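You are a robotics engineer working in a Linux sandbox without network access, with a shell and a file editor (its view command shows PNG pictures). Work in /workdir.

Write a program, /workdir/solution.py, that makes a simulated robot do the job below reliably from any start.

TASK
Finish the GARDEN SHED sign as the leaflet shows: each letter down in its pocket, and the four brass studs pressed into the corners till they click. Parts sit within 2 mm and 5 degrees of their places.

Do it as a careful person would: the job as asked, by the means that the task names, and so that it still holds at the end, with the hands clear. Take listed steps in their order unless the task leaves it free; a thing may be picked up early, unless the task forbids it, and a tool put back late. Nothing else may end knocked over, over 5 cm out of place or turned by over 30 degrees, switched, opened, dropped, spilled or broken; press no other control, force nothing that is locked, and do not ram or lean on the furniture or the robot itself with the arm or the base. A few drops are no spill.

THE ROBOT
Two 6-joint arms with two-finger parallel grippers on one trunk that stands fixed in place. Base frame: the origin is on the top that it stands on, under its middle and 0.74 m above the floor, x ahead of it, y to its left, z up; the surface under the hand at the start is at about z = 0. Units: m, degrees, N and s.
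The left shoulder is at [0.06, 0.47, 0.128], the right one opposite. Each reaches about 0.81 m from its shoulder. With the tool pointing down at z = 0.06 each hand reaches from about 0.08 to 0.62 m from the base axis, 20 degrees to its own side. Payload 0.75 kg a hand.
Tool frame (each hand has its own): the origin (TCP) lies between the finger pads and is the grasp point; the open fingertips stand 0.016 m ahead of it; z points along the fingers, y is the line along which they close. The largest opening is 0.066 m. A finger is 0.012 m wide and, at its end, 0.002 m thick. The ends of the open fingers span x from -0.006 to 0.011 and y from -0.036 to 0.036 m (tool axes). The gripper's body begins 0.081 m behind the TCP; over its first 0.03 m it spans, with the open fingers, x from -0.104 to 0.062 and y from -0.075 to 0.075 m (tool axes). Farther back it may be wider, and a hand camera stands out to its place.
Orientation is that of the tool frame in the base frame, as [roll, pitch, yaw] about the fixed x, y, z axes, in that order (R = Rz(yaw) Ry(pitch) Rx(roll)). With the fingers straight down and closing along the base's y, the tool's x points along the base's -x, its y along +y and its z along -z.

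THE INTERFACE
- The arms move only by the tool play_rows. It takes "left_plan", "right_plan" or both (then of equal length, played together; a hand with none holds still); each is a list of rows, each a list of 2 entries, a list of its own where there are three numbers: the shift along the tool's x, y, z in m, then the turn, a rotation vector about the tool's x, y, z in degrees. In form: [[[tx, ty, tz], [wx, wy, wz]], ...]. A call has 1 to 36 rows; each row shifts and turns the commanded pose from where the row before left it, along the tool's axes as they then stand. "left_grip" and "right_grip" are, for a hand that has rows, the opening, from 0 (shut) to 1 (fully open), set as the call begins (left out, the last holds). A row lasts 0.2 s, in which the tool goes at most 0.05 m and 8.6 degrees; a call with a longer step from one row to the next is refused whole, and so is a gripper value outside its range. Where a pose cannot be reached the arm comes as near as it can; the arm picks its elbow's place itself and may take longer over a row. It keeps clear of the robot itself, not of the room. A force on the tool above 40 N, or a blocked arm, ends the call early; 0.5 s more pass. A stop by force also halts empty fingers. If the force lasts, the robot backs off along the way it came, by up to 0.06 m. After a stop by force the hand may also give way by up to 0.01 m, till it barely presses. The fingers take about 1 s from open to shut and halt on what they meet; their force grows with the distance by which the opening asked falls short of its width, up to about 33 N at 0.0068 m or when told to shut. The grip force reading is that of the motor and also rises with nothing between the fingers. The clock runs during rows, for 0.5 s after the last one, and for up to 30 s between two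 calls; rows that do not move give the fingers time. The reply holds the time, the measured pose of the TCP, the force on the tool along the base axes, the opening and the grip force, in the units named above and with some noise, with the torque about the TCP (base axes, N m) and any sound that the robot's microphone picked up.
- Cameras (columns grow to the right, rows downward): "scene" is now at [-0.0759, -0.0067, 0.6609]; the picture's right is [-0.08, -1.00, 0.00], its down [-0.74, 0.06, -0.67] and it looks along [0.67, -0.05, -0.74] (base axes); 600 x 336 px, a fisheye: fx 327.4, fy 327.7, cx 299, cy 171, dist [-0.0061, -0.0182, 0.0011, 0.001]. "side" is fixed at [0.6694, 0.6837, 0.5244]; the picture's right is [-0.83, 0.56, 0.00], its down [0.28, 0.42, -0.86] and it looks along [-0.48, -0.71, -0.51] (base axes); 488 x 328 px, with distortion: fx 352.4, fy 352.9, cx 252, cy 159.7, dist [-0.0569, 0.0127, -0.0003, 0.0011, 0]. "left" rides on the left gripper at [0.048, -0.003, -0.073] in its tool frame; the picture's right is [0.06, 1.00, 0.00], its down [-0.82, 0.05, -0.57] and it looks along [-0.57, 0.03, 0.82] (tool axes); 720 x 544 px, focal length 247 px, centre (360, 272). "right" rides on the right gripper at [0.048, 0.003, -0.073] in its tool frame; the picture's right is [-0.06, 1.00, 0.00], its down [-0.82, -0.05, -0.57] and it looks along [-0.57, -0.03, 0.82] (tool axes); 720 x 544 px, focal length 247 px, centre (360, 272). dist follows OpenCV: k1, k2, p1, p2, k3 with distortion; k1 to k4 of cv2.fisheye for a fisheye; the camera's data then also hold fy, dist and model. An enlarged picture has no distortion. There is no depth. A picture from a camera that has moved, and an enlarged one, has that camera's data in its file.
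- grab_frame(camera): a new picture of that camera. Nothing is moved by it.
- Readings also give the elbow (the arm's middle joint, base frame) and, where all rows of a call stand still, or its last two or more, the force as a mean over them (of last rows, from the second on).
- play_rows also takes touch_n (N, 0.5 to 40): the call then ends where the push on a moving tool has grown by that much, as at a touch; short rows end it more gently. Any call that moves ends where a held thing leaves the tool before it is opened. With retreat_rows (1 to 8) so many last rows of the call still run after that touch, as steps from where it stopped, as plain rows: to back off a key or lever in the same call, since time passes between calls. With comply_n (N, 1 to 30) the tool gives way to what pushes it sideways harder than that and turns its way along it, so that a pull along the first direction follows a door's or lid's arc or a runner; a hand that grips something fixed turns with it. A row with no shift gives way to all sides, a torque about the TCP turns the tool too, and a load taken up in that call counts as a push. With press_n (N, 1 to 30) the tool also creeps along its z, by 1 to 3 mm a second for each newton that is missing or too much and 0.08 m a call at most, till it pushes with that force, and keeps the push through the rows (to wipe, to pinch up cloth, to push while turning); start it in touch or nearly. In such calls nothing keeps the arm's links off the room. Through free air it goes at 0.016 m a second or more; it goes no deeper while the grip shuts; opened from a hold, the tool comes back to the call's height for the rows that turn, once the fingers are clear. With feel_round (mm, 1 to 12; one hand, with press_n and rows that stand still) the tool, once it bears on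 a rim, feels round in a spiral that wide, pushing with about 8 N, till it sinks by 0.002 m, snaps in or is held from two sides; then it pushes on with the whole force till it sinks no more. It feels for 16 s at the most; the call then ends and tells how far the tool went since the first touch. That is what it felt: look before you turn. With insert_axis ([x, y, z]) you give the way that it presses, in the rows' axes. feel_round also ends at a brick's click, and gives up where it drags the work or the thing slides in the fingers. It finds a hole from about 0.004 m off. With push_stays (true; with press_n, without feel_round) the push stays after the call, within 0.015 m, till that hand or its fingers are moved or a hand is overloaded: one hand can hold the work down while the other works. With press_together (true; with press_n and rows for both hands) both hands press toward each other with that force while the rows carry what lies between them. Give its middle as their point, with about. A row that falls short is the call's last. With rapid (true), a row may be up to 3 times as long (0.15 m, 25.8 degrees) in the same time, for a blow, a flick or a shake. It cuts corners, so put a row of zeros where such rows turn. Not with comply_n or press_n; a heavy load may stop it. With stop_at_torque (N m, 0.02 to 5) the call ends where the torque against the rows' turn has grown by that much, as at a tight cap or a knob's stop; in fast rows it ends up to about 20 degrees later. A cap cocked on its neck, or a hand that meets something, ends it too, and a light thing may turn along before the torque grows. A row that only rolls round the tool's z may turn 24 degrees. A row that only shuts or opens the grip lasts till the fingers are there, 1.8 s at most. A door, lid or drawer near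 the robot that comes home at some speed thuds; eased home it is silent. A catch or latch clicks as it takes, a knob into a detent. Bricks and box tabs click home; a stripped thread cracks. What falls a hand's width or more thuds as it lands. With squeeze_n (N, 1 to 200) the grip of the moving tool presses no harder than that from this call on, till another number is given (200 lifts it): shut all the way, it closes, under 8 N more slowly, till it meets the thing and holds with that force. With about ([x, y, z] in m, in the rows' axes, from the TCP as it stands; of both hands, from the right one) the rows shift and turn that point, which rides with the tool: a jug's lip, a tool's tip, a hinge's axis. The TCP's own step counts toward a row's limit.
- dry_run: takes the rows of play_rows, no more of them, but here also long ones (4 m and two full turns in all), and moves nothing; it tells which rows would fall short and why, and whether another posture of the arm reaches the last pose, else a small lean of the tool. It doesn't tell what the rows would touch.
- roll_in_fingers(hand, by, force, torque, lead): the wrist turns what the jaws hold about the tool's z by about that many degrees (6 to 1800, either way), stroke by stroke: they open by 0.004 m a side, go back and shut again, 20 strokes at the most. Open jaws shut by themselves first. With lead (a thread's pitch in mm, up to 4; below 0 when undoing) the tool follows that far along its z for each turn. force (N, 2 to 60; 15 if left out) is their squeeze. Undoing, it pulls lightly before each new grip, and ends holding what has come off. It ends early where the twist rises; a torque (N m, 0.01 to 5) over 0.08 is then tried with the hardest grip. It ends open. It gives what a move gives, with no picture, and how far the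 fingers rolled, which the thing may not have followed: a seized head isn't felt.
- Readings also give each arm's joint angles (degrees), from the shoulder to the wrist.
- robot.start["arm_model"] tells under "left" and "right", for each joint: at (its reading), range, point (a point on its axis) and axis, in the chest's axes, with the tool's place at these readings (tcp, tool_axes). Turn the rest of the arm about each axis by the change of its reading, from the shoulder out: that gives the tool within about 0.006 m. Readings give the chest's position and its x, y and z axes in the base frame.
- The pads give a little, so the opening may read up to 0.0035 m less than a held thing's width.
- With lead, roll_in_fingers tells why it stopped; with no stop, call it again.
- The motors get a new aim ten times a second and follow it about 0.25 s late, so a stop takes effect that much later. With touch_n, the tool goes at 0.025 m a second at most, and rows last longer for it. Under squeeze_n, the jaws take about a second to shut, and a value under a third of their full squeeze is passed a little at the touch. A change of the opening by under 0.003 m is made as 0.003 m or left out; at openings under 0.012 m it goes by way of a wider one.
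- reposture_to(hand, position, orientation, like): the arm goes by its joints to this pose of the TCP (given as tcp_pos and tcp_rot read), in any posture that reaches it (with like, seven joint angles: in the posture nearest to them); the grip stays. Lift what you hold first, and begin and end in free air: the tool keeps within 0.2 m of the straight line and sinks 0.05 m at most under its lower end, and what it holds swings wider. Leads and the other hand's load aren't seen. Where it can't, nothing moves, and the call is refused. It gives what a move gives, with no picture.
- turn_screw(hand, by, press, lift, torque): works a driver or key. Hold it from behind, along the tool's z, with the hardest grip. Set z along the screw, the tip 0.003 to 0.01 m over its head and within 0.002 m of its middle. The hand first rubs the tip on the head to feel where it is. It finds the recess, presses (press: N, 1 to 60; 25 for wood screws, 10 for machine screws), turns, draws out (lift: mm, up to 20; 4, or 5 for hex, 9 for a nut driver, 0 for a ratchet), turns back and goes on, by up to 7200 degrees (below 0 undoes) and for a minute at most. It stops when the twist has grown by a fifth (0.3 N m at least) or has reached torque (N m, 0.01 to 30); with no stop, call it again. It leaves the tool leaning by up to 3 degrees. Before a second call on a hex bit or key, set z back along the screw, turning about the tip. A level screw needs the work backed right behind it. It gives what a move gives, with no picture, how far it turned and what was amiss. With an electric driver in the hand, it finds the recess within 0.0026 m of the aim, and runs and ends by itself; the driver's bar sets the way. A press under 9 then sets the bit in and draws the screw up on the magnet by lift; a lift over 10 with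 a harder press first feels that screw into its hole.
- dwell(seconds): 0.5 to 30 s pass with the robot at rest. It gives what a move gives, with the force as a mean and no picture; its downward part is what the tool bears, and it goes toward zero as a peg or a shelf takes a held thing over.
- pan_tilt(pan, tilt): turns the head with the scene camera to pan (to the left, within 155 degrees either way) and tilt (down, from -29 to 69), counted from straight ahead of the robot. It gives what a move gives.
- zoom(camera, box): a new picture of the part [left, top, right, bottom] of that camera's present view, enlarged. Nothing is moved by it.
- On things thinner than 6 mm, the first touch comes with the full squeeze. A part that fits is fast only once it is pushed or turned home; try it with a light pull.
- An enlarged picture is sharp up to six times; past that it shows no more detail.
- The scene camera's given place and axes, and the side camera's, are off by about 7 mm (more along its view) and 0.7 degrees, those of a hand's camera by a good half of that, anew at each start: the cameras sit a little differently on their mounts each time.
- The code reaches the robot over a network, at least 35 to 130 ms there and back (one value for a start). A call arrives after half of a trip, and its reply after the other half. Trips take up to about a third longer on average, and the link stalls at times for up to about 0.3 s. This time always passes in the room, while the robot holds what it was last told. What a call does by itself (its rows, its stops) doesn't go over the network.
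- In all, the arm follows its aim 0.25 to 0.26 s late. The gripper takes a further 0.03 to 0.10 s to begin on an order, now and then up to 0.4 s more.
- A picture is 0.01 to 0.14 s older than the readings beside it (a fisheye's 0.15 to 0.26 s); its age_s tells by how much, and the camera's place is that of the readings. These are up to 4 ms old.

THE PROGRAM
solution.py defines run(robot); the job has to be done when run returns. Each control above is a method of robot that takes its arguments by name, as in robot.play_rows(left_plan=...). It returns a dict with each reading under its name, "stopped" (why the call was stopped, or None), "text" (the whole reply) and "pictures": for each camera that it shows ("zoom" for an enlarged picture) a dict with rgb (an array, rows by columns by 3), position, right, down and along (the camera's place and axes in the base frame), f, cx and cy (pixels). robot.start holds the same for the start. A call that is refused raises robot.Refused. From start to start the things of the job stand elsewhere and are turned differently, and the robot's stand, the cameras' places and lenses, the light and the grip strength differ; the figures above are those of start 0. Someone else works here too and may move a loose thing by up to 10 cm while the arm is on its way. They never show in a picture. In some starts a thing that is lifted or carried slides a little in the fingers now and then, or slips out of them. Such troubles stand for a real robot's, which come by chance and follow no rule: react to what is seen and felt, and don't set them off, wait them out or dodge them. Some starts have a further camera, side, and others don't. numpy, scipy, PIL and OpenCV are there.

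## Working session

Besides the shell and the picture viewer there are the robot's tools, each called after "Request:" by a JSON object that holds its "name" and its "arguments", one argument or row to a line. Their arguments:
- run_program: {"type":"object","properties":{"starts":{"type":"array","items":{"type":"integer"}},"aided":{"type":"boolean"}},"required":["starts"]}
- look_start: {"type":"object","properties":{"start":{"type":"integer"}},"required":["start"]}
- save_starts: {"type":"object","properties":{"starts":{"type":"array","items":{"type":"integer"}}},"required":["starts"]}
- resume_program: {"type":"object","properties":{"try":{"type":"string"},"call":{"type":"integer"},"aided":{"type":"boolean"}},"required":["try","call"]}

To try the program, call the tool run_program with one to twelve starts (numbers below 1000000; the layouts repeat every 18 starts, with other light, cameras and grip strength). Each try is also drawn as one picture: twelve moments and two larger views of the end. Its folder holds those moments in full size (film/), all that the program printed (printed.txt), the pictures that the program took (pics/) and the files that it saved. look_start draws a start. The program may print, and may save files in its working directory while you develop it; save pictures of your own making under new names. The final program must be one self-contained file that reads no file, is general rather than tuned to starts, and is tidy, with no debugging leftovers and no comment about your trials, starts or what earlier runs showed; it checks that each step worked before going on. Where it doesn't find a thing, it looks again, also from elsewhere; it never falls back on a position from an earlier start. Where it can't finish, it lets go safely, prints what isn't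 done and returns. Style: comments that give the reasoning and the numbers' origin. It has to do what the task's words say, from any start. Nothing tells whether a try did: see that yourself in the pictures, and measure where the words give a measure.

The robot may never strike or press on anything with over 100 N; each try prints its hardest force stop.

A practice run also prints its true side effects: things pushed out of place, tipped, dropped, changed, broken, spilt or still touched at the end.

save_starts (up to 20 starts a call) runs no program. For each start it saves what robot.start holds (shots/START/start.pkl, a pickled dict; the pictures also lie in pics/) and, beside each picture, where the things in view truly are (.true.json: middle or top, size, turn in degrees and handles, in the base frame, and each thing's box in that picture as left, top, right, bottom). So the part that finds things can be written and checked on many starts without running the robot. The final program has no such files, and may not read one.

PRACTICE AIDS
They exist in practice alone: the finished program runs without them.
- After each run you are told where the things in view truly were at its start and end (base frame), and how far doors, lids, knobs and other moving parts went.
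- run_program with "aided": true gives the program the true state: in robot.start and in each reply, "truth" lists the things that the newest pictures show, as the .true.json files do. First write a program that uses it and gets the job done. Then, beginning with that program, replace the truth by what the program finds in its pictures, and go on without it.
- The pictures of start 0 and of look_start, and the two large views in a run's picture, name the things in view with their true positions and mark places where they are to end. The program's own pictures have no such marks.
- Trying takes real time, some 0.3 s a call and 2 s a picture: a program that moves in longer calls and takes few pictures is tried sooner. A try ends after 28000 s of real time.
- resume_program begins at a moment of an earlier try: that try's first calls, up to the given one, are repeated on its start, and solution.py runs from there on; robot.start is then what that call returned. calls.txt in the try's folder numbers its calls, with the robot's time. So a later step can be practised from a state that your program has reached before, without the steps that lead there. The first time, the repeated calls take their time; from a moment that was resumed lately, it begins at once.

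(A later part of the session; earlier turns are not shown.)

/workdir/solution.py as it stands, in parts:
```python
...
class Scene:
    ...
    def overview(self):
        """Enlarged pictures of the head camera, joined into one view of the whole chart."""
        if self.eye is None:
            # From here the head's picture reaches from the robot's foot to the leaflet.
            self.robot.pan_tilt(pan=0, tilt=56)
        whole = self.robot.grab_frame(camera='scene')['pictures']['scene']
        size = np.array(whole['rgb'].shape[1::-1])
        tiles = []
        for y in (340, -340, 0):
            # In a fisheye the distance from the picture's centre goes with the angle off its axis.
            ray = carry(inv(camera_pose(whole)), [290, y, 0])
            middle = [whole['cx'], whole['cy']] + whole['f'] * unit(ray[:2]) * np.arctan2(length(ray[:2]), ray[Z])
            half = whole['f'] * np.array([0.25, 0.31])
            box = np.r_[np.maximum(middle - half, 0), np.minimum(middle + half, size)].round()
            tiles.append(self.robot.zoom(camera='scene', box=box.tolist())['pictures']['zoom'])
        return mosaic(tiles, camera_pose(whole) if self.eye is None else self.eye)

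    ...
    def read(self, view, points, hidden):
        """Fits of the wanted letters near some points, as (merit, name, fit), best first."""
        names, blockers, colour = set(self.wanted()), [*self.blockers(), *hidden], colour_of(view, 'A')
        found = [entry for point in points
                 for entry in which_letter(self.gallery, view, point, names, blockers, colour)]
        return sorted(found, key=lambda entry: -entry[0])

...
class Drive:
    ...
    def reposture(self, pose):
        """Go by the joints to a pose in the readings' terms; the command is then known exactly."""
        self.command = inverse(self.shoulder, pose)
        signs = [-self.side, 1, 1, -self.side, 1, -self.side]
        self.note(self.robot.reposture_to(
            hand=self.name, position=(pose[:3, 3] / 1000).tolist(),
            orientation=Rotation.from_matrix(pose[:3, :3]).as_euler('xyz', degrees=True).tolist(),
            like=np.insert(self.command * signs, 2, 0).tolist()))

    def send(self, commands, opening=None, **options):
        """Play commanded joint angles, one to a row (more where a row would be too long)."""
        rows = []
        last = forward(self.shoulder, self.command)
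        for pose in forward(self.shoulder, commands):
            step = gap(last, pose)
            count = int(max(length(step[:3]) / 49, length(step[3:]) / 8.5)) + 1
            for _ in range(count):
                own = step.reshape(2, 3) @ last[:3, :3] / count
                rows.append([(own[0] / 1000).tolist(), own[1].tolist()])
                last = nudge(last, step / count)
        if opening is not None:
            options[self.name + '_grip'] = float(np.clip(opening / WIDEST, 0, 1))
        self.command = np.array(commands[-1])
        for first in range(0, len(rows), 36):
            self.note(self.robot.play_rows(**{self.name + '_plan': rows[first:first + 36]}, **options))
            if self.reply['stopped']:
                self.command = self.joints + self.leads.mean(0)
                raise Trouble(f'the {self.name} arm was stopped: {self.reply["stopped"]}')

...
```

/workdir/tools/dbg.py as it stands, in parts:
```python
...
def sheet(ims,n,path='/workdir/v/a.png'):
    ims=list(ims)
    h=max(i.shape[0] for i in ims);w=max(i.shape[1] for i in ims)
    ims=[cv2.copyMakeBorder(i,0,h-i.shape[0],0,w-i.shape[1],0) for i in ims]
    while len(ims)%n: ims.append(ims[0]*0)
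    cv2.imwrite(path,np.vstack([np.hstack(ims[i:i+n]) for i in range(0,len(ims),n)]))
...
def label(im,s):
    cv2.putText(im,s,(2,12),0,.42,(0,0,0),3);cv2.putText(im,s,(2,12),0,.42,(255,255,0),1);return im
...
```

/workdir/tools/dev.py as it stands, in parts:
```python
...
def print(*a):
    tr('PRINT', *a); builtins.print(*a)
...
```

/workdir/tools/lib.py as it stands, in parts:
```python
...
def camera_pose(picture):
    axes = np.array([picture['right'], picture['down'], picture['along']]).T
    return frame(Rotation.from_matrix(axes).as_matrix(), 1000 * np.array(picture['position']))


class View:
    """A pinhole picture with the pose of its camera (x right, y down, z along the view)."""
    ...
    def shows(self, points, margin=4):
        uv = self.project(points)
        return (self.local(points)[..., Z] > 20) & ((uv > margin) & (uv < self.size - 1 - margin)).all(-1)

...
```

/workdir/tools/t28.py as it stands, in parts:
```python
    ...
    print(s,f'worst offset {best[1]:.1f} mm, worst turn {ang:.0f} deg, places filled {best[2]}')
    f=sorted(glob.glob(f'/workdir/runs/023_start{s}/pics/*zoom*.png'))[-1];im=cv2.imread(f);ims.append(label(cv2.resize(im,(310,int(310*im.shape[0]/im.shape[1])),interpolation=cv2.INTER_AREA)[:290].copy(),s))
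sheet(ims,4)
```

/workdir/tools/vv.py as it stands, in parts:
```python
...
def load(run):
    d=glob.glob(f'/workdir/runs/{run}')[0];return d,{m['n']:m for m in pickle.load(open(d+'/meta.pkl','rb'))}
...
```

Request:
{"name": "run_program", "arguments": {
  "starts": [212,213,214,215,216,217,50321,73004,180417,264538,590112,871263]
}}

```text
start 212: the program ran to its end; ended at 1014 s after 687 calls; force stops 0; side effects: none; picture: runs/025_start212/film.png
truly, at the start (base frame, m): shed plaque middle [0.357, -0.094, 0.014], turned 171.0 degrees; cut g letter middle [0.341, -0.274, 0.026], turned -59.0 degrees; cut a letter middle [0.407, 0.227, 0.026], turned 103.0 degrees; cut r letter middle [0.295, 0.312, 0.026], turned 65.0 degrees; cut d letter middle [0.443, -0.304, 0.026], turned -16.0 degrees; cut e letter middle [0.369, 0.157, 0.026], turned -89.0 degrees; cut n letter middle [0.269, 0.169, 0.026], turned -43.0 degrees; cut s letter middle [0.273, -0.251, 0.022], turned 39.0 degrees; cut h letter middle [0.382, -0.415, 0.026], turned -130.0 degrees; cut e letter middle [0.29, -0.38, 0.026], turned -94.0 degrees; cut d letter middle [0.458, 0.289, 0.026], turned -109.0 degrees; brass corner stud middle [0.549, 0.232, 0.009], turned 17.0 degrees; brass corner stud middle [0.485, 0.193, 0.02], turned -90.0 degrees; brass corner stud middle [0.518, -0.251, 0.009], turned -75.0 degrees; brass corner stud middle [0.405, -0.25, 0.009], turned -121.0 degrees; letter board middle [0.385, 0.234, 0.009], turned -90.0 degrees
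truly, at the end (base frame, m): shed plaque middle [0.357, -0.094, 0.014], turned 171.0 degrees; cut g letter middle [0.459, -0.134, 0.029], turned 171.0 degrees; cut a letter middle [0.416, -0.128, 0.029], turned 171.0 degrees; cut r letter middle [0.374, -0.121, 0.029], turned 171.0 degrees; cut d letter middle [0.332, -0.115, 0.029], turned 171.0 degrees; cut e letter middle [0.343, -0.044, 0.029], turned 171.0 degrees; cut n letter middle [0.247, -0.101, 0.029], turned 171.0 degrees; cut s letter middle [0.428, -0.056, 0.029], turned -9.0 degrees; cut h letter middle [0.385, -0.05, 0.029], turned 171.0 degrees; cut e letter middle [0.289, -0.108, 0.029], turned 171.0 degrees; cut d letter middle [0.301, -0.037, 0.029], turned 171.0 degrees; brass corner stud middle [0.514, -0.044, 0.03], turned -58.0 degrees; brass corner stud middle [0.495, -0.168, 0.03], turned 17.0 degrees; brass corner stud middle [0.202, -0.123, 0.03], turned 75.0 degrees; brass corner stud middle [0.222, 0.002, 0.03], turned 2.0 degrees; blue t-shirt middle [0.36, -0.707, 0.011], its own corners (two of the hem, then the upper outer ends) [[0.315, -0.55, 0.009], [0.407, -0.549, 0.01], [0.46, -0.652, 0.01], [0.259, -0.652, 0.01]], the middle of its top edge [0.36, -0.524, 0.002], 29% lying open
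The sign is finished.

start 213: the program ran to its end; ended at 1120 s after 732 calls; force stops 0; side effects: none; picture: runs/025_start213/film.png
truly, at the start (base frame, m): shed plaque middle [0.309, 0.037, 0.014], turned -25.0 degrees; cut g letter middle [0.365, -0.2, 0.026], turned -82.0 degrees; cut a letter middle [0.319, 0.367, 0.026], turned -87.0 degrees; cut r letter middle [0.226, 0.332, 0.017], turned -104.0 degrees; cut d letter middle [0.432, -0.24, 0.026], turned -96.0 degrees; cut e letter middle [0.388, 0.364, 0.026], turned 146.0 degrees; cut n letter middle [0.276, 0.254, 0.026], turned -77.0 degrees; cut s letter middle [0.509, -0.148, 0.018], turned 88.0 degrees; cut h letter middle [0.418, -0.31, 0.026], turned -158.0 degrees; cut e letter middle [0.296, -0.314, 0.026], turned 67.0 degrees; cut d letter middle [0.446, 0.296, 0.026], turned -20.0 degrees; brass corner stud middle [0.441, 0.421, 0.008], turned -131.0 degrees; brass corner stud middle [0.542, 0.322, 0.009], turned 165.0 degrees; brass corner stud middle [0.48, -0.2, 0.02], turned -90.0 degrees; brass corner stud middle [0.479, -0.352, 0.009], turned 43.0 degrees; blue t-shirt middle [0.36, -0.607, 0.011], its own corners (two of the hem, then the upper outer ends) [[0.314, -0.45, 0.009], [0.406, -0.45, 0.01], [0.46, -0.552, 0.01], [0.259, -0.552, 0.01]], the middle of its top edge [0.36, -0.424, 0.002], 29% lying open
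truly, at the end (base frame, m): shed plaque middle [0.309, 0.037, 0.014], turned -25.0 degrees; cut g letter middle [0.221, 0.103, 0.029], turned -24.0 degrees; cut a letter middle [0.26, 0.085, 0.029], turned -24.0 degrees; cut r letter middle [0.299, 0.068, 0.029], turned -25.0 degrees; cut d letter middle [0.348, -0.033, 0.029], turned -25.0 degrees; cut e letter middle [0.378, 0.032, 0.029], turned -25.0 degrees; cut n letter middle [0.417, 0.014, 0.029], turned -25.0 degrees; cut s letter middle [0.23, 0.02, 0.029], turned 155.0 degrees; cut h letter middle [0.269, 0.003, 0.029], turned -25.0 degrees; cut e letter middle [0.308, -0.015, 0.029], turned -25.0 degrees; cut d letter middle [0.339, 0.05, 0.029], turned -25.0 degrees; brass corner stud middle [0.144, 0.032, 0.03], turned -1.0 degrees; brass corner stud middle [0.196, 0.146, 0.03], turned -126.0 degrees; brass corner stud middle [0.413, -0.092, 0.03], turned -43.0 degrees; brass corner stud middle [0.465, 0.023, 0.03], turned 74.0 degrees; blue t-shirt middle [0.36, -0.607, 0.011], its own corners (two of the hem, then the upper outer ends) [[0.314, -0.45, 0.009], [0.406, -0.45, 0.01], [0.46, -0.552, 0.01], [0.259, -0.552, 0.01]], the middle of its top edge [0.36, -0.424, 0.002], 29% lying open
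Trying again: the R is not where it was
Trying again: the N does not find its way in
The sign is finished.

start 214: the program ran to its end; ended at 1226 s after 751 calls; force stops 0; side effects: none; picture: runs/025_start214/film.png
truly, at the start (base frame, m): shed plaque middle [0.315, -0.083, 0.014], turned 175.0 degrees; cut g letter middle [0.355, -0.236, 0.017], turned -168.0 degrees; cut a letter middle [0.333, 0.322, 0.018], turned 84.0 degrees; cut r letter middle [0.227, 0.25, 0.017], turned -43.0 degrees; cut d letter middle [0.434, -0.339, 0.026], turned -96.0 degrees; cut e letter middle [0.367, 0.245, 0.026], turned -5.0 degrees; cut n letter middle [0.367, 0.18, 0.026], turned 106.0 degrees; cut s letter middle [0.268, -0.279, 0.026], turned 56.0 degrees; cut h letter middle [0.47, -0.28, 0.026], turned 101.0 degrees; cut e letter middle [0.272, -0.351, 0.026], turned 128.0 degrees; cut d letter middle [0.444, 0.27, 0.026], turned 26.0 degrees; brass corner stud middle [0.542, 0.239, 0.009], turned 16.0 degrees; brass corner stud middle [0.478, 0.102, 0.009], turned -172.0 degrees; brass corner stud middle [0.345, -0.476, 0.008], turned -29.0 degrees; letter board middle [0.38, 0.23, 0.009], turned -90.0 degrees; spelling board middle [0.382, -0.338, 0.009], turned -90.0 degrees
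truly, at the end (base frame, m): shed plaque middle [0.315, -0.083, 0.014], turned 175.0 degrees; cut g letter middle [0.42, -0.116, 0.029], turned 175.0 degrees; cut a letter middle [0.377, -0.113, 0.029], turned 175.0 degrees; cut r letter middle [0.334, -0.109, 0.029], turned 175.0 degrees; cut d letter middle [0.291, -0.105, 0.029], turned 175.0 degrees; cut e letter middle [0.297, -0.033, 0.029], turned 175.0 degrees; cut n letter middle [0.206, -0.098, 0.029], turned 176.0 degrees; cut s letter middle [0.383, -0.041, 0.029], turned 175.0 degrees; cut h letter middle [0.34, -0.037, 0.029], turned -5.0 degrees; cut e letter middle [0.249, -0.101, 0.029], turned 175.0 degrees; cut d letter middle [0.255, -0.03, 0.029], turned 175.0 degrees; brass corner stud middle [0.458, -0.147, 0.03], turned -24.0 degrees; brass corner stud middle [0.163, -0.123, 0.03], turned -9.0 degrees; brass corner stud middle [0.173, 0.003, 0.03], turned -8.0 degrees; brass corner stud middle [0.468, -0.022, 0.03], turned -124.0 degrees; blue t-shirt middle [0.36, -0.707, 0.011], its own corners (two of the hem, then the upper outer ends) [[0.314, -0.55, 0.009], [0.406, -0.55, 0.01], [0.46, -0.652, 0.01], [0.259, -0.652, 0.01]], the middle of its top edge [0.36, -0.524, 0.002], 29% lying open
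Trying again: the G is not where it was
The sign is finished.

start 215: the program ran to its end; ended at 1001 s after 680 calls; force stops 0; side effects: none; picture: runs/025_start215/film.png
truly, at the start (base frame, m): shed plaque middle [0.325, -0.09, 0.014], turned -178.0 degrees; cut g letter middle [0.379, -0.345, 0.026], turned -71.0 degrees; cut a letter middle [0.31, 0.264, 0.026], turned -46.0 degrees; cut r letter middle [0.223, 0.309, 0.017], turned -98.0 degrees; cut d letter middle [0.52, -0.261, 0.019], turned 101.0 degrees; cut e letter middle [0.384, 0.167, 0.026], turned 58.0 degrees; cut n letter middle [0.266, 0.197, 0.026], turned 108.0 degrees; cut s letter middle [0.238, -0.298, 0.018], turned -67.0 degrees; cut h letter middle [0.434, -0.411, 0.026], turned -12.0 degrees; cut e letter middle [0.285, -0.393, 0.026], turned -6.0 degrees; cut d letter middle [0.432, 0.255, 0.026], turned 33.0 degrees; brass corner stud middle [0.513, 0.141, 0.009], turned 29.0 degrees; brass corner stud middle [0.57, 0.285, 0.008], turned 146.0 degrees; brass corner stud middle [0.451, -0.226, 0.009], turned -116.0 degrees; brass corner stud middle [0.48, -0.38, 0.02], turned -90.0 degrees; letter board middle [0.38, 0.23, 0.009], turned -90.0 degrees
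truly, at the end (base frame, m): shed plaque middle [0.325, -0.09, 0.014], turned -178.0 degrees; cut g letter middle [0.433, -0.111, 0.029], turned -178.0 degrees; cut a letter middle [0.39, -0.112, 0.029], turned -178.0 degrees; cut r letter middle [0.348, -0.113, 0.029], turned -178.0 degrees; cut d letter middle [0.305, -0.114, 0.029], turned -178.0 degrees; cut e letter middle [0.302, -0.042, 0.029], turned -178.0 degrees; cut n letter middle [0.219, -0.116, 0.029], turned -178.0 degrees; cut s letter middle [0.388, -0.04, 0.029], turned 1.0 degrees; cut h letter middle [0.345, -0.041, 0.029], turned -178.0 degrees; cut e letter middle [0.262, -0.116, 0.029], turned -178.0 degrees; cut d letter middle [0.259, -0.044, 0.029], turned -178.0 degrees; brass corner stud middle [0.175, -0.02, 0.03], turned 2.0 degrees; brass corner stud middle [0.179, -0.146, 0.03], turned -160.0 degrees; brass corner stud middle [0.471, -0.012, 0.03], turned 64.0 degrees; brass corner stud middle [0.475, -0.138, 0.03], turned 91.0 degrees; blue t-shirt middle [0.36, -0.707, 0.011], its own corners (two of the hem, then the upper outer ends) [[0.315, -0.55, 0.009], [0.407, -0.549, 0.01], [0.46, -0.652, 0.01], [0.259, -0.652, 0.01]], the middle of its top edge [0.36, -0.524, 0.002], 29% lying open
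Trying again: the right arm was stopped: stopped in row 7 (right hand): the held thing left the tool; the commanded pose is now the measured one
Trying again: the stud cannot be set down there as it is held now
The sign is finished.

start 216: the program ran to its end; ended at 1220 s after 781 calls; force stops 0; side effects: none; picture: runs/025_start216/film.png
truly, at the start (base frame, m): shed plaque middle [0.39, -0.055, 0.014], turned -90.0 degrees; cut g letter middle [0.398, -0.289, 0.026], turned 163.0 degrees; cut a letter middle [0.503, 0.186, 0.026], turned 51.0 degrees; cut r letter middle [0.258, 0.298, 0.026], turned -117.0 degrees; cut d letter middle [0.265, -0.276, 0.026], turned 81.0 degrees; cut e letter middle [0.344, 0.26, 0.026], turned -112.0 degrees; cut n letter middle [0.24, 0.2, 0.018], turned 166.0 degrees; cut s letter middle [0.288, -0.352, 0.026], turned -121.0 degrees; cut h letter middle [0.518, -0.387, 0.023], turned 116.0 degrees; cut e letter middle [0.294, -0.431, 0.019], turned 164.0 degrees; cut d letter middle [0.382, 0.193, 0.026], turned -92.0 degrees; brass corner stud middle [0.455, 0.326, 0.009], turned -179.0 degrees; brass corner stud middle [0.425, 0.126, 0.009], turned 171.0 degrees; brass corner stud middle [0.48, -0.3, 0.02], turned -90.0 degrees; brass corner stud middle [0.471, -0.229, 0.009], turned 28.0 degrees; letter board middle [0.38, 0.23, 0.009], turned -90.0 degrees
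truly, at the end (base frame, m): shed plaque middle [0.39, -0.055, 0.014], turned -90.0 degrees; cut g letter middle [0.414, 0.052, 0.029], turned -90.0 degrees; cut a letter middle [0.414, 0.01, 0.029], turned -90.0 degrees; cut r letter middle [0.414, -0.033, 0.029], turned -90.0 degrees; cut d letter middle [0.414, -0.076, 0.029], turned -90.0 degrees; cut e letter middle [0.342, -0.077, 0.029], turned -90.0 degrees; cut n letter middle [0.414, -0.163, 0.029], turned 90.0 degrees; cut s letter middle [0.342, 0.01, 0.029], turned 90.0 degrees; cut h letter middle [0.342, -0.033, 0.029], turned 90.0 degrees; cut e letter middle [0.414, -0.12, 0.029], turned -90.0 degrees; cut d letter middle [0.342, -0.12, 0.029], turned -90.0 degrees; brass corner stud middle [0.316, 0.093, 0.03], turned 22.0 degrees; brass corner stud middle [0.316, -0.203, 0.03], turned -63.0 degrees; brass corner stud middle [0.442, -0.203, 0.03], turned -72.0 degrees; brass corner stud middle [0.442, 0.093, 0.03], turned 62.0 degrees; blue t-shirt middle [0.36, -0.707, 0.011], its own corners (two of the hem, then the upper outer ends) [[0.314, -0.55, 0.009], [0.406, -0.55, 0.01], [0.46, -0.652, 0.01], [0.259, -0.652, 0.01]], the middle of its top edge [0.36, -0.524, 0.002], 29% lying open
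Trying again: no stud can be reached
The sign is finished.

start 217: the program ran to its end; ended at 898 s after 616 calls; force stops 0; side effects: none; picture: runs/025_start217/film.png
truly, at the start (base frame, m): shed plaque middle [0.345, -0.057, 0.014], turned 18.0 degrees; cut g letter middle [0.386, -0.277, 0.026], turned 17.0 degrees; cut a letter middle [0.367, 0.297, 0.026], turned 10.0 degrees; cut r letter middle [0.268, 0.306, 0.026], turned -18.0 degrees; cut d letter middle [0.432, -0.34, 0.026], turned -96.0 degrees; cut e letter middle [0.418, 0.155, 0.026], turned 109.0 degrees; cut n letter middle [0.327, 0.2, 0.026], turned 115.0 degrees; cut s letter middle [0.26, -0.275, 0.026], turned 148.0 degrees; cut h letter middle [0.372, -0.405, 0.026], turned 25.0 degrees; cut e letter middle [0.3, -0.401, 0.026], turned 21.0 degrees; cut d letter middle [0.477, 0.203, 0.026], turned -2.0 degrees; brass corner stud middle [0.48, 0.27, 0.02], turned -90.0 degrees; brass corner stud middle [0.546, 0.296, 0.009], turned 56.0 degrees; brass corner stud middle [0.48, -0.3, 0.02], turned -90.0 degrees; brass corner stud middle [0.496, -0.43, 0.009], turned -122.0 degrees; letter board middle [0.38, 0.23, 0.009], turned -90.0 degrees
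truly, at the end (base frame, m): shed plaque middle [0.345, -0.057, 0.014], turned 18.0 degrees; cut g letter middle [0.235, -0.067, 0.029], turned 19.0 degrees; cut a letter middle [0.276, -0.054, 0.029], turned 19.0 degrees; cut r letter middle [0.317, -0.041, 0.029], turned 18.0 degrees; cut d letter middle [0.358, -0.027, 0.029], turned 18.0 degrees; cut e letter middle [0.38, -0.096, 0.029], turned 18.0 degrees; cut n letter middle [0.439, -0.001, 0.029], turned -162.0 degrees; cut s letter middle [0.299, -0.123, 0.029], turned -162.0 degrees; cut h letter middle [0.339, -0.109, 0.029], turned 18.0 degrees; cut e letter middle [0.399, -0.014, 0.029], turned 18.0 degrees; cut d letter middle [0.421, -0.083, 0.029], turned 18.0 degrees; brass corner stud middle [0.469, 0.039, 0.03], turned -45.0 degrees; brass corner stud middle [0.509, -0.081, 0.03], turned -96.0 degrees; brass corner stud middle [0.227, -0.173, 0.03], turned 86.0 degrees; brass corner stud middle [0.188, -0.054, 0.03], turned 151.0 degrees; blue t-shirt middle [0.36, -0.707, 0.011], its own corners (two of the hem, then the upper outer ends) [[0.314, -0.55, 0.009], [0.406, -0.55, 0.01], [0.46, -0.652, 0.01], [0.259, -0.652, 0.01]], the middle of its top edge [0.36, -0.524, 0.002], 29% lying open
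The sign is finished.

start 50321: the program ran to its end; ended at 1117 s after 702 calls; force stops 0; side effects: none; picture: runs/025_start50321/film.png
truly, at the start (base frame, m): shed plaque middle [0.39, -0.055, 0.014], turned -90.0 degrees; cut g letter middle [0.521, -0.365, 0.02], turned -92.0 degrees; cut a letter middle [0.277, 0.319, 0.022], turned -129.0 degrees; cut r letter middle [0.368, 0.207, 0.026], turned -167.0 degrees; cut d letter middle [0.431, -0.263, 0.026], turned 90.0 degrees; cut e letter middle [0.431, 0.163, 0.026], turned -10.0 degrees; cut n letter middle [0.267, 0.213, 0.026], turned -176.0 degrees; cut s letter middle [0.295, -0.314, 0.026], turned -43.0 degrees; cut h letter middle [0.39, -0.345, 0.026], turned 19.0 degrees; cut e letter middle [0.29, -0.38, 0.026], turned -94.0 degrees; cut d letter middle [0.438, 0.288, 0.026], turned -43.0 degrees; brass corner stud middle [0.38, 0.126, 0.009], turned -170.0 degrees; brass corner stud middle [0.541, 0.173, 0.009], turned -115.0 degrees; brass corner stud middle [0.48, -0.3, 0.02], turned -90.0 degrees; brass corner stud middle [0.421, -0.452, 0.009], turned 36.0 degrees; letter board middle [0.38, 0.23, 0.009], turned -90.0 degrees
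truly, at the end (base frame, m): shed plaque middle [0.39, -0.055, 0.014], turned -90.0 degrees; cut g letter middle [0.414, 0.052, 0.029], turned -89.0 degrees; cut a letter middle [0.414, 0.009, 0.029], turned -90.0 degrees; cut r letter middle [0.414, -0.034, 0.029], turned -90.0 degrees; cut d letter middle [0.414, -0.076, 0.029], turned -90.0 degrees; cut e letter middle [0.342, -0.076, 0.029], turned -90.0 degrees; cut n letter middle [0.414, -0.162, 0.029], turned 90.0 degrees; cut s letter middle [0.342, 0.01, 0.029], turned -90.0 degrees; cut h letter middle [0.342, -0.034, 0.029], turned 90.0 degrees; cut e letter middle [0.414, -0.119, 0.029], turned -90.0 degrees; cut d letter middle [0.342, -0.119, 0.029], turned -90.0 degrees; brass corner stud middle [0.316, 0.093, 0.03], turned -35.0 degrees; brass corner stud middle [0.442, 0.093, 0.03], turned -52.0 degrees; brass corner stud middle [0.442, -0.203, 0.03], turned 90.0 degrees; brass corner stud middle [0.316, -0.203, 0.03], turned -38.0 degrees; blue t-shirt middle [0.36, -0.707, 0.011], its own corners (two of the hem, then the upper outer ends) [[0.314, -0.55, 0.009], [0.406, -0.55, 0.01], [0.46, -0.652, 0.01], [0.259, -0.652, 0.01]], the middle of its top edge [0.36, -0.524, 0.002], 29% lying open
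Trying again: the D cannot go in as it is held now
Trying again: the left arm was stopped: stopped in row 7 (left hand): the held thing left the tool; the commanded pose is now the measured one
The sign is finished.

start 73004: the program ran to its end; ended at 966 s after 643 calls; force stops 0; side effects: none; picture: runs/025_start73004/film.png
truly, at the start (base frame, m): shed plaque middle [0.357, -0.094, 0.014], turned 171.0 degrees; cut g letter middle [0.341, -0.274, 0.026], turned -59.0 degrees; cut a letter middle [0.407, 0.227, 0.026], turned 103.0 degrees; cut r letter middle [0.295, 0.312, 0.026], turned 65.0 degrees; cut d letter middle [0.443, -0.304, 0.026], turned -16.0 degrees; cut e letter middle [0.369, 0.157, 0.026], turned -89.0 degrees; cut n letter middle [0.269, 0.169, 0.026], turned -43.0 degrees; cut s letter middle [0.273, -0.251, 0.022], turned 39.0 degrees; cut h letter middle [0.382, -0.415, 0.026], turned -130.0 degrees; cut e letter middle [0.29, -0.38, 0.026], turned -94.0 degrees; cut d letter middle [0.458, 0.289, 0.026], turned -109.0 degrees; brass corner stud middle [0.549, 0.232, 0.009], turned 17.0 degrees; brass corner stud middle [0.485, 0.193, 0.02], turned -90.0 degrees; brass corner stud middle [0.518, -0.251, 0.009], turned -75.0 degrees; brass corner stud middle [0.405, -0.25, 0.009], turned -121.0 degrees; letter board middle [0.385, 0.234, 0.009], turned -90.0 degrees
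truly, at the end (base frame, m): shed plaque middle [0.357, -0.094, 0.014], turned 171.0 degrees; cut g letter middle [0.459, -0.134, 0.029], turned 171.0 degrees; cut a letter middle [0.417, -0.128, 0.029], turned 171.0 degrees; cut r letter middle [0.374, -0.121, 0.029], turned 171.0 degrees; cut d letter middle [0.331, -0.114, 0.029], turned 171.0 degrees; cut e letter middle [0.343, -0.043, 0.029], turned 171.0 degrees; cut n letter middle [0.246, -0.101, 0.029], turned 171.0 degrees; cut s letter middle [0.428, -0.056, 0.029], turned -9.0 degrees; cut h letter middle [0.386, -0.05, 0.029], turned 171.0 degrees; cut e letter middle [0.289, -0.108, 0.029], turned 171.0 degrees; cut d letter middle [0.3, -0.037, 0.029], turned 171.0 degrees; brass corner stud middle [0.514, -0.044, 0.03], turned -76.0 degrees; brass corner stud middle [0.495, -0.168, 0.03], turned -20.0 degrees; brass corner stud middle [0.202, -0.123, 0.03], turned 55.0 degrees; brass corner stud middle [0.222, 0.002, 0.03], turned 2.0 degrees; blue t-shirt middle [0.36, -0.707, 0.011], its own corners (two of the hem, then the upper outer ends) [[0.315, -0.55, 0.009], [0.407, -0.549, 0.01], [0.46, -0.652, 0.01], [0.259, -0.652, 0.01]], the middle of its top edge [0.36, -0.524, 0.002], 29% lying open
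The sign is finished.

start 180417: the program ran to its end; ended at 1141 s after 758 calls; force stops 0; side effects: none; picture: runs/025_start180417/film.png
truly, at the start (base frame, m): shed plaque middle [0.422, 0.004, 0.014], turned -84.0 degrees; cut g letter middle [0.343, -0.213, 0.026], turned 104.0 degrees; cut a letter middle [0.366, 0.356, 0.026], turned -135.0 degrees; cut r letter middle [0.288, 0.373, 0.02], turned -177.0 degrees; cut d letter middle [0.346, -0.315, 0.026], turned -172.0 degrees; cut e letter middle [0.299, 0.304, 0.026], turned -173.0 degrees; cut n letter middle [0.301, 0.236, 0.026], turned 91.0 degrees; cut s letter middle [0.255, -0.228, 0.026], turned -53.0 degrees; cut h letter middle [0.413, -0.234, 0.026], turned -101.0 degrees; cut e letter middle [0.283, -0.334, 0.026], turned -92.0 degrees; cut d letter middle [0.462, 0.27, 0.026], turned 133.0 degrees; brass corner stud middle [0.48, 0.32, 0.02], turned -90.0 degrees; brass corner stud middle [0.558, 0.288, 0.009], turned 89.0 degrees; brass corner stud middle [0.467, -0.173, 0.009], turned 67.0 degrees; brass corner stud middle [0.355, -0.403, 0.009], turned -95.0 degrees; spelling board middle [0.371, -0.291, 0.009], turned -88.0 degrees
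truly, at the end (base frame, m): shed plaque middle [0.422, 0.004, 0.014], turned -84.0 degrees; cut g letter middle [0.435, 0.114, 0.029], turned -84.0 degrees; cut a letter middle [0.439, 0.071, 0.029], turned -84.0 degrees; cut r letter middle [0.444, 0.028, 0.029], turned -85.0 degrees; cut d letter middle [0.448, -0.015, 0.029], turned -84.0 degrees; cut e letter middle [0.376, -0.022, 0.029], turned -84.0 degrees; cut n letter middle [0.456, -0.101, 0.029], turned -84.0 degrees; cut s letter middle [0.368, 0.064, 0.029], turned 96.0 degrees; cut h letter middle [0.372, 0.021, 0.029], turned 95.0 degrees; cut e letter middle [0.452, -0.058, 0.029], turned -85.0 degrees; cut d letter middle [0.381, -0.065, 0.029], turned -85.0 degrees; brass corner stud middle [0.334, 0.144, 0.03], turned 5.0 degrees; brass corner stud middle [0.363, -0.15, 0.03], turned 24.0 degrees; brass corner stud middle [0.46, 0.157, 0.03], turned -82.0 degrees; brass corner stud middle [0.488, -0.138, 0.03], turned -59.0 degrees; blue t-shirt middle [0.36, -0.657, 0.011], its own corners (two of the hem, then the upper outer ends) [[0.315, -0.5, 0.009], [0.407, -0.499, 0.01], [0.46, -0.602, 0.01], [0.259, -0.602, 0.01]], the middle of its top edge [0.36, -0.474, 0.002], 29% lying open
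Trying again: the R is not where it was
The sign is finished.

start 264538: the program ran to its end; ended at 953 s after 629 calls; force stops 0; side effects: none; picture: runs/025_start264538/film.png
truly, at the start (base frame, m): shed plaque middle [0.317, 0.035, 0.014], turned -98.0 degrees; cut g letter middle [0.47, -0.297, 0.026], turned -2.0 degrees; cut a letter middle [0.365, 0.37, 0.026], turned -102.0 degrees; cut r letter middle [0.298, 0.402, 0.026], turned -91.0 degrees; cut d letter middle [0.384, -0.219, 0.026], turned -14.0 degrees; cut e letter middle [0.447, 0.259, 0.026], turned 74.0 degrees; cut n letter middle [0.263, 0.333, 0.026], turned 83.0 degrees; cut s letter middle [0.293, -0.236, 0.026], turned 99.0 degrees; cut h letter middle [0.37, -0.28, 0.026], turned -79.0 degrees; cut e letter middle [0.294, -0.32, 0.026], turned -38.0 degrees; cut d letter middle [0.366, 0.252, 0.026], turned -66.0 degrees; brass corner stud middle [0.557, 0.396, 0.009], turned -92.0 degrees; brass corner stud middle [0.463, 0.46, 0.009], turned -2.0 degrees; brass corner stud middle [0.48, -0.2, 0.02], turned -90.0 degrees; brass corner stud middle [0.559, -0.181, 0.009], turned 88.0 degrees; blue t-shirt middle [0.36, -0.607, 0.011], its own corners (two of the hem, then the upper outer ends) [[0.314, -0.45, 0.009], [0.406, -0.45, 0.01], [0.46, -0.552, 0.01], [0.259, -0.552, 0.01]], the middle of its top edge [0.36, -0.424, 0.002], 29% lying open
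truly, at the end (base frame, m): shed plaque middle [0.317, 0.035, 0.014], turned -98.0 degrees; cut g letter middle [0.355, 0.139, 0.029], turned -98.0 degrees; cut a letter middle [0.349, 0.096, 0.029], turned -98.0 degrees; cut r letter middle [0.343, 0.054, 0.029], turned -98.0 degrees; cut d letter middle [0.261, -0.023, 0.029], turned -98.0 degrees; cut e letter middle [0.267, 0.02, 0.029], turned -98.0 degrees; cut n letter middle [0.327, -0.074, 0.029], turned -98.0 degrees; cut s letter middle [0.278, 0.106, 0.029], turned -98.0 degrees; cut h letter middle [0.273, 0.063, 0.029], turned 82.0 degrees; cut e letter middle [0.332, -0.032, 0.029], turned -97.0 degrees; cut d letter middle [0.338, 0.011, 0.029], turned -98.0 degrees; brass corner stud middle [0.349, -0.118, 0.03], turned -140.0 degrees; brass corner stud middle [0.388, 0.175, 0.03], turned 45.0 degrees; brass corner stud middle [0.224, -0.102, 0.03], turned -117.0 degrees; brass corner stud middle [0.263, 0.192, 0.03], turned 126.0 degrees; blue t-shirt middle [0.36, -0.607, 0.011], its own corners (two of the hem, then the upper outer ends) [[0.314, -0.45, 0.009], [0.406, -0.45, 0.01], [0.46, -0.552, 0.01], [0.259, -0.552, 0.01]], the middle of its top edge [0.36, -0.424, 0.002], 29% lying open
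The sign is finished.

start 590112: the program ran to its end; ended at 1224 s after 810 calls; force stops 0; side effects: none; picture: runs/025_start590112/film.png
truly, at the start (base frame, m): shed plaque middle [0.39, -0.055, 0.014], turned -90.0 degrees; cut g letter middle [0.398, -0.289, 0.026], turned 163.0 degrees; cut a letter middle [0.503, 0.186, 0.026], turned 51.0 degrees; cut r letter middle [0.258, 0.298, 0.026], turned -117.0 degrees; cut d letter middle [0.265, -0.276, 0.026], turned 81.0 degrees; cut e letter middle [0.344, 0.26, 0.026], turned -112.0 degrees; cut n letter middle [0.24, 0.2, 0.018], turned 166.0 degrees; cut s letter middle [0.288, -0.352, 0.026], turned -121.0 degrees; cut h letter middle [0.518, -0.387, 0.023], turned 116.0 degrees; cut e letter middle [0.294, -0.431, 0.019], turned 164.0 degrees; cut d letter middle [0.382, 0.193, 0.026], turned -92.0 degrees; brass corner stud middle [0.455, 0.326, 0.009], turned -179.0 degrees; brass corner stud middle [0.425, 0.126, 0.009], turned 171.0 degrees; brass corner stud middle [0.48, -0.3, 0.02], turned -90.0 degrees; brass corner stud middle [0.471, -0.229, 0.009], turned 28.0 degrees; letter board middle [0.38, 0.23, 0.009], turned -90.0 degrees
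truly, at the end (base frame, m): shed plaque middle [0.39, -0.055, 0.014], turned -90.0 degrees; cut g letter middle [0.414, 0.053, 0.029], turned -90.0 degrees; cut a letter middle [0.414, 0.009, 0.029], turned -90.0 degrees; cut r letter middle [0.414, -0.033, 0.029], turned -90.0 degrees; cut d letter middle [0.414, -0.077, 0.029], turned -90.0 degrees; cut e letter middle [0.342, -0.076, 0.029], turned -90.0 degrees; cut n letter middle [0.414, -0.162, 0.029], turned 90.0 degrees; cut s letter middle [0.342, 0.01, 0.029], turned 90.0 degrees; cut h letter middle [0.342, -0.034, 0.029], turned 90.0 degrees; cut e letter middle [0.414, -0.12, 0.029], turned -90.0 degrees; cut d letter middle [0.342, -0.12, 0.029], turned -90.0 degrees; brass corner stud middle [0.316, 0.093, 0.03], turned 33.0 degrees; brass corner stud middle [0.442, 0.093, 0.03], turned 40.0 degrees; brass corner stud middle [0.442, -0.203, 0.03], turned 61.0 degrees; brass corner stud middle [0.316, -0.203, 0.03], turned -109.0 degrees; blue t-shirt middle [0.36, -0.707, 0.011], its own corners (two of the hem, then the upper outer ends) [[0.314, -0.55, 0.009], [0.406, -0.55, 0.01], [0.46, -0.652, 0.01], [0.259, -0.652, 0.01]], the middle of its top edge [0.36, -0.524, 0.002], 29% lying open
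The sign is finished.

start 871263: the program ran to its end; ended at 1040 s after 647 calls; force stops 0; side effects: none; picture: runs/025_start871263/film.png
truly, at the start (base frame, m): shed plaque middle [0.418, -0.062, 0.014], turned -92.0 degrees; cut g letter middle [0.47, -0.432, 0.018], turned -90.0 degrees; cut a letter middle [0.362, 0.276, 0.026], turned -105.0 degrees; cut r letter middle [0.282, 0.28, 0.026], turned -88.0 degrees; cut d letter middle [0.362, -0.32, 0.026], turned -90.0 degrees; cut e letter middle [0.382, 0.16, 0.026], turned -19.0 degrees; cut n letter middle [0.253, 0.22, 0.026], turned 65.0 degrees; cut s letter middle [0.499, -0.28, 0.026], turned 165.0 degrees; cut h letter middle [0.373, -0.418, 0.026], turned 56.0 degrees; cut e letter middle [0.28, -0.402, 0.026], turned 39.0 degrees; cut d letter middle [0.425, 0.261, 0.026], turned 176.0 degrees; brass corner stud middle [0.556, 0.283, 0.009], turned -93.0 degrees; brass corner stud middle [0.489, 0.117, 0.009], turned -79.0 degrees; brass corner stud middle [0.254, -0.251, 0.009], turned -92.0 degrees; brass corner stud middle [0.48, -0.38, 0.02], turned -90.0 degrees; letter board middle [0.375, 0.235, 0.009], turned -93.0 degrees
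truly, at the end (base frame, m): shed plaque middle [0.419, -0.062, 0.014], turned -92.0 degrees; cut g letter middle [0.445, 0.045, 0.029], turned -92.0 degrees; cut a letter middle [0.445, 0.002, 0.029], turned -92.0 degrees; cut r letter middle [0.443, -0.041, 0.029], turned -92.0 degrees; cut d letter middle [0.442, -0.084, 0.029], turned -92.0 degrees; cut e letter middle [0.37, -0.082, 0.029], turned -92.0 degrees; cut n letter middle [0.44, -0.17, 0.029], turned -92.0 degrees; cut s letter middle [0.372, 0.004, 0.029], turned -91.0 degrees; cut h letter middle [0.371, -0.039, 0.029], turned -91.0 degrees; cut e letter middle [0.441, -0.127, 0.029], turned -92.0 degrees; cut d letter middle [0.369, -0.125, 0.029], turned -92.0 degrees; brass corner stud middle [0.466, -0.211, 0.03], turned 113.0 degrees; brass corner stud middle [0.475, 0.085, 0.03], turned -49.0 degrees; brass corner stud middle [0.34, -0.207, 0.03], turned -145.0 degrees; brass corner stud middle [0.349, 0.088, 0.03], turned 36.0 degrees; blue t-shirt middle [0.36, -0.707, 0.011], its own corners (two of the hem, then the upper outer ends) [[0.314, -0.55, 0.009], [0.406, -0.55, 0.01], [0.46, -0.652, 0.01], [0.259, -0.652, 0.01]], the middle of its top edge [0.36, -0.524, 0.002], 29% lying open
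Trying again: the R is not where it was
The sign is finished.
```

```bash
cd /workdir; python - <<'EOF'
s=open('tools/t28.py').read()
i=s.index("D='''");j=s.index("'''",i+6)
s=s[:i]+"""D='''212: 357 -94 171; 459 -134 171, 416 -128 171, 374 -121 171, 332 -115 171, 343 -44 171, 247 -101 171, 428 -56 -9, 385 -50 171, 289 -108 171, 301 -37 171, 514 -44, 495 -168, 202 -123, 222 2
213: 309 37 -25; 221 103 -24, 260 85 -24, 299 68 -25, 348 -33 -25, 378 32 -25, 417 14 -25, 230 20 155, 269 3 -25, 308 -15 -25, 339 50 -25, 144 32, 196 146, 413 -92, 465 23
214: 315 -83 175; 420 -116 175, 377 -113 175, 334 -109 175, 291 -105 175, 297 -33 175, 206 -98 176, 383 -41 175, 340 -37 -5, 249 -101 175, 255 -30 175, 458 -147, 163 -123, 173 3, 468 -22
215: 325 -90 -178; 433 -111 -178, 390 -112 -178, 348 -113 -178, 305 -114 -178, 302 -42 -178, 219 -116 -178, 388 -40 1, 345 -41 -178, 262 -116 -178, 259 -44 -178, 175 -20, 179 -146, 471 -12, 475 -138
216: 390 -55 -90; 414 52 -90, 414 10 -90, 414 -33 -90, 414 -76 -90, 342 -77 -90, 414 -163 90, 342 10 90, 342 -33 90, 414 -120 -90, 342 -120 -90, 316 93, 316 -203, 442 -203, 442 93
217: 345 -57 18; 235 -67 19, 276 -54 19, 317 -41 18, 358 -27 18, 380 -96 18, 439 -1 -162, 299 -123 -162, 339 -109 18, 399 -14 18, 421 -83 18, 469 39, 509 -81, 227 -173, 188 -54
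50321: 390 -55 -90; 414 52 -89, 414 9 -90, 414 -34 -90, 414 -76 -90, 342 -76 -90, 414 -162 90, 342 10 -90, 342 -34 90, 414 -119 -90, 342 -119 -90, 316 93, 442 93, 442 -203, 316 -203
73004: 357 -94 171; 459 -134 171, 417 -128 171, 374 -121 171, 331 -114 171, 343 -43 171, 246 -101 171, 428 -56 -9, 386 -50 171, 289 -108 171, 300 -37 171, 514 -44, 495 -168, 202 -123, 222 2
180417: 422 4 -84; 435 114 -84, 439 71 -84, 444 28 -85, 448 -15 -84, 376 -22 -84, 456 -101 -84, 368 64 96, 372 21 95, 452 -58 -85, 381 -65 -85, 334 144, 363 -150, 460 157, 488 -138
264538: 317 35 -98; 355 139 -98, 349 96 -98, 343 54 -98, 261 -23 -98, 267 20 -98, 327 -74 -98, 278 106 -98, 273 63 82, 332 -32 -97, 338 11 -98, 349 -118, 388 175, 224 -102, 263 192
590112: 390 -55 -90; 414 53 -90, 414 9 -90, 414 -33 -90, 414 -77 -90, 342 -76 -90, 414 -162 90, 342 10 90, 342 -34 90, 414 -120 -90, 342 -120 -90, 316 93, 442 93, 442 -203, 316 -203
871263: 419 -62 -92; 445 45 -92, 445 2 -92, 443 -41 -92, 442 -84 -92, 370 -82 -92, 440 -170 -92, 372 4 -91, 371 -39 -91, 441 -127 -92, 369 -125 -92, 466 -211, 475 85, 340 -207, 349 88"""+s[j:]
open('tools/t30.py','w').write(s.replace('023_start','025_start'))
EOF
python tools/t30.py; cmp solution.py runs/025_start212/solution.py && echo same; for r in 023_start211 025_start215 025_start50321 025_start216; do echo $r; awk '{print $4}' runs/$r/calls.txt | sed 's/play_rows/./; s/zoom/z/; s/grab_frame/g/; s/reposture_to/ |/; s/pan_tilt/p/' | tr -d '\n'; echo; done
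```

```text
212 worst offset 1.1 mm, worst turn 0 deg, places filled 14
213 worst offset 0.8 mm, worst turn 1 deg, places filled 14
214 worst offset 0.8 mm, worst turn 1 deg, places filled 14
215 worst offset 1.3 mm, worst turn 1 deg, places filled 14
216 worst offset 0.5 mm, worst turn 0 deg, places filled 14
217 worst offset 0.8 mm, worst turn 1 deg, places filled 14
50321 worst offset 0.5 mm, worst turn 1 deg, places filled 14
73004 worst offset 1.1 mm, worst turn 0 deg, places filled 14
180417 worst offset 0.9 mm, worst turn 1 deg, places filled 14
264538 worst offset 1.0 mm, worst turn 1 deg, places filled 14
590112 worst offset 0.5 mm, worst turn 0 deg, places filled 14
871263 worst offset 1.1 mm, worst turn 1 deg, places filled 14
same
023_start211
 | |pgzzz.zg.g.g.g. |.zg.g.g.g. |gzzz.z.z.z.z.z.z.z. |.z.z.z.z.z.z.z.....z.z.....z.z.....z.zg.....zg...zg. |gzzz.z.....z..zg.zg.zg........zg...zg. |gzzz.z.....z..zg..zg...zg. |gzzz.z.....z.z..... |.z.....z..zg......zg......zg...zg.. |gzzz.z.....z.zg.zg.......zg...zg. |gzzz.z.....z.zg.zg.....zg...zg. |gzzz.z.....z.zg.zg....zg...zg. |gzzz.z.....z..zg.......zg...zg. |gzzz.z.....z.zg.zg.zg.......zg...zg. |gzzz.z.....z..zg.zg.zg........zg....zg.......zg...zg. |gzzz.z.....z.zg......zg...zg.z..... |gzzz..z......... |gzzz.z.z.z.....z.zg....zg...zg.z...... |gzzz.z.....z.zg......zg...zg.z....... |gzzz.z.....z.z.....z.z.z.....z.zg......zg...zg.z.......... |gzzz
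025_start215
 | |pgzzz.zg.g.g.g. |.zg.g.g.g. |gzzz.z.z.z.z.z.z. |.z.z.z.z.z.z.....z.zg.zg....zg....zg......zg.......zg...zg. |gzzz.z.....z..zg.zg.....zg...zg.. |gzzz.z.....z.z.....z. |.z.....z.zg.zg.zg......zg.......zg...zg. |gzzz.z.....z.zg.zg....zg...zg. |gzzz.z.....z.zg.......zg...zg. |gzzz.z.....z..zg......zg.zg...zg. |gzzz.z.....z.zg.zg......zg...zg. |gzzz.z.....z.zg.zg.zg......zg.......zg...zg. |gzzz.z.....z..zg......zg...zg. |gzzz.z.....z..zg.....zg...zg. |gzzz.z.....z.zg.zg.......zg...zg.z...... |gzzz.z.....z.zg.....zg...zg. |.z..... |gzzz.z.....z.zg....zg...zg.z...... |gzzz.z........ |gzzz.z.z.z.....z.z.. |gzzz.z.....z.z.z.....z.z.....z.z..z.....z.z.....z.z.z.....z.zg.zg.....zg...zg.z........ |gzzz
025_start50321
 | |pgzzz.zg.g.g.g. |.zg.g.g.g. |gzzz.z.z.z.z.z. |.z.z.z.z.z.z.....z.zg.zg.zg.......zg...zg. |gzzz.z.....z.zg.....zg...zg. |gzzz.z.....z.zg.zg......zg...zg. |gzzz.z.....z.z..... |.z.....z.zg.......zg...zg.. |gzzz.z.....z.zg.....zg...zg. |gzzz.z.....z.zg.zg.....zg...zg. |gzzz.z.....z.zg....zg...zg. |gzzz.z.....z.zg.....zg...zg. |gzzz..z.....z..zg......zg...zg...zg. |gzzz.z.....z.zg.. |gzzz.z..... |.z.....z.zg.zg....zg...zg. |gzzz.z.....z.zg....zg...zg.z........... |gzzz.z........ |gzzz.z.z.z.....z.z.....z.z.z.....z.z.....z.z.z.....z.zg.....zg...zg.z..... |gzzz.z.....z.z..... |.z. |.z. |..z.....z.z.....z.z. |.z.....z..zg.......zg...zg.z....... |gzzz.z.....z..z.....z.z.z.....z.z.....z.z..z.....z..zg....zg...zg.z..... |gzzz
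025_start216
 | |pgzzz.zg.g.g.g. |.zg.g.g.g. |gzzz.z.z.z.z. |.z.z.z.z.z.z.....z.zg....zg...zg. |gzzz.z.....z..zg.zg.zg........zg.......zg.......zg...zg. |gzzz.z.....z.zg.zg....zg...zg. |gzzz.z.....z.z..... |.z.....z..zg.......zg........zg.....zg...zg.. |gzzz.z.....z.zg.zg...zg.....zg...zg. |gzzz.z.....z.zg.zg......zg...zg. |gzzz.z.....z...zg......zg...zg. |gzzz.z.....z.zg.zg....zg...zg. |gzzz.z.....z.zg.zg.zg.......zg...zg. |gzzz.z.....z.zg.zg.zg.......zg...zg. |gzzz.z.....z.zg....zg...zg.z........ |gzzz.z.....z.z.....z.z.z.....z.zg......zg...zg.z........ |gzzz.z.....z.z..... |.z.z..z.....z..z.....z.z..z.....z.zg......zg...zg.z...... |gzzz.z.z.z. |.z.z. |.z.z.z. |.z.z. |.z.z.z.. |.z.z. |gzzz.z.z.z. |.z.z. |.z.z.z. |.z.z. |.z.z.z. |.z.z.z.....z.z..... |.z.z.z.....z.z.....z.z.z.....z.zg.zg.zg......zg...zg.z..... |gzzz
```

View /workdir/v/a.png

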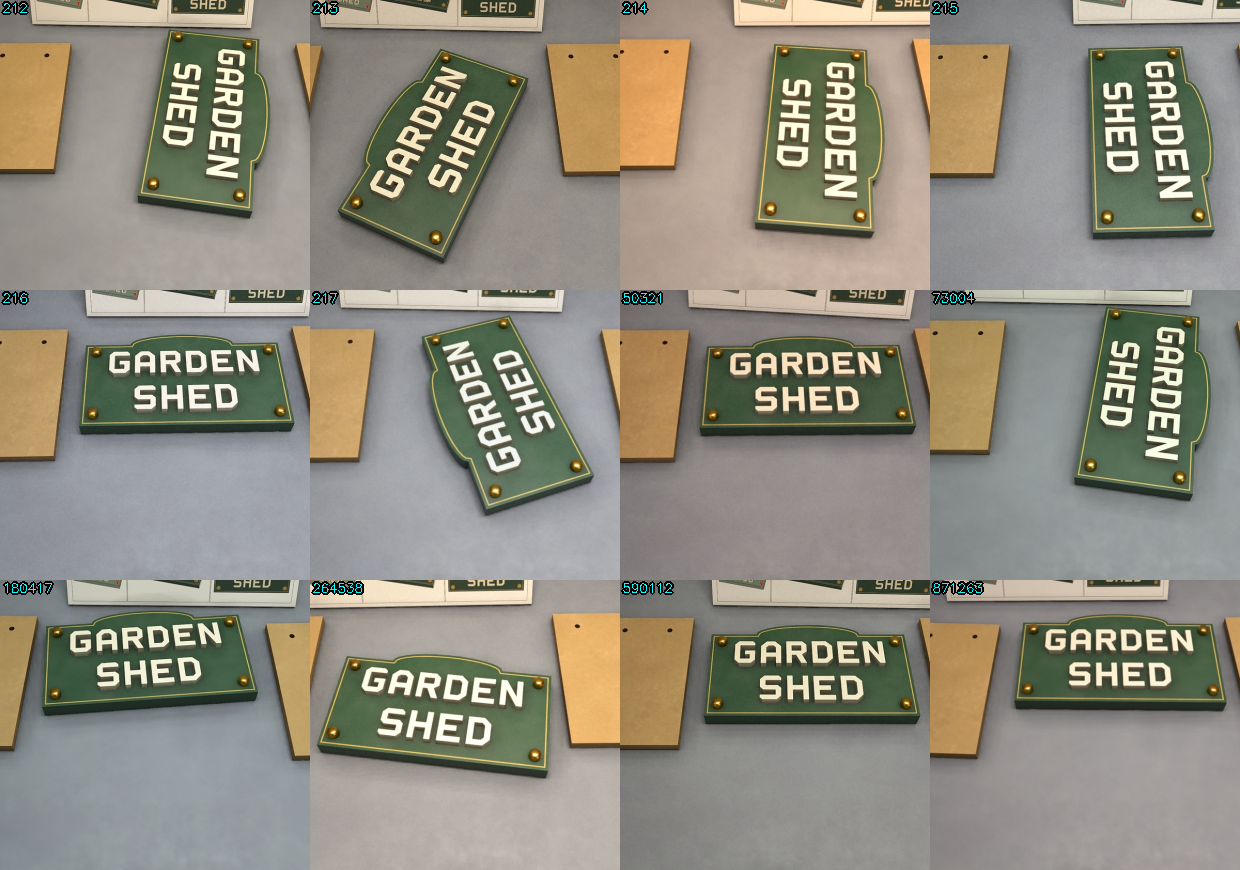

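```bash
cd /workdir; cat > tools/t31.py <<'EOF'
from dbg import *
import json
fs=sorted(glob.glob('/workdir/runs/025_start216/pics/*_zoom.png'));ims=[]
for f in fs:
    j=json.load(open(f[:-4]+'.json'));n=int(f.split('/')[-1][:3])
    if j['position'][2]>.6: continue
    v=View(dict(j,rgb=cv2.imread(f)[...,::-1]),camera_pose(j));P=np.array([471,-229,9.])
    if (n<80 or n>640) and v.shows(P,20):
        im=cv2.imread(f);ims.append(label(cv2.resize(im,(410,310),interpolation=cv2.INTER_AREA),str(n)));print(n,np.round(j['position'],3))
sheet(ims[:15],3)
EOF
python tools/t31.py
```

```text
11 [0.24 0.19 0.2 ]
50 [ 0.5  -0.33  0.13]
699 [ 0.51 -0.21  0.25]
701 [ 0.47 -0.38  0.24]
717 [ 0.25 -0.22  0.25]
746 [ 0.47 -0.19  0.13]
748 [ 0.48 -0.23  0.14]
750 [ 0.48 -0.25  0.14]
756 [ 0.47 -0.23  0.14]
```

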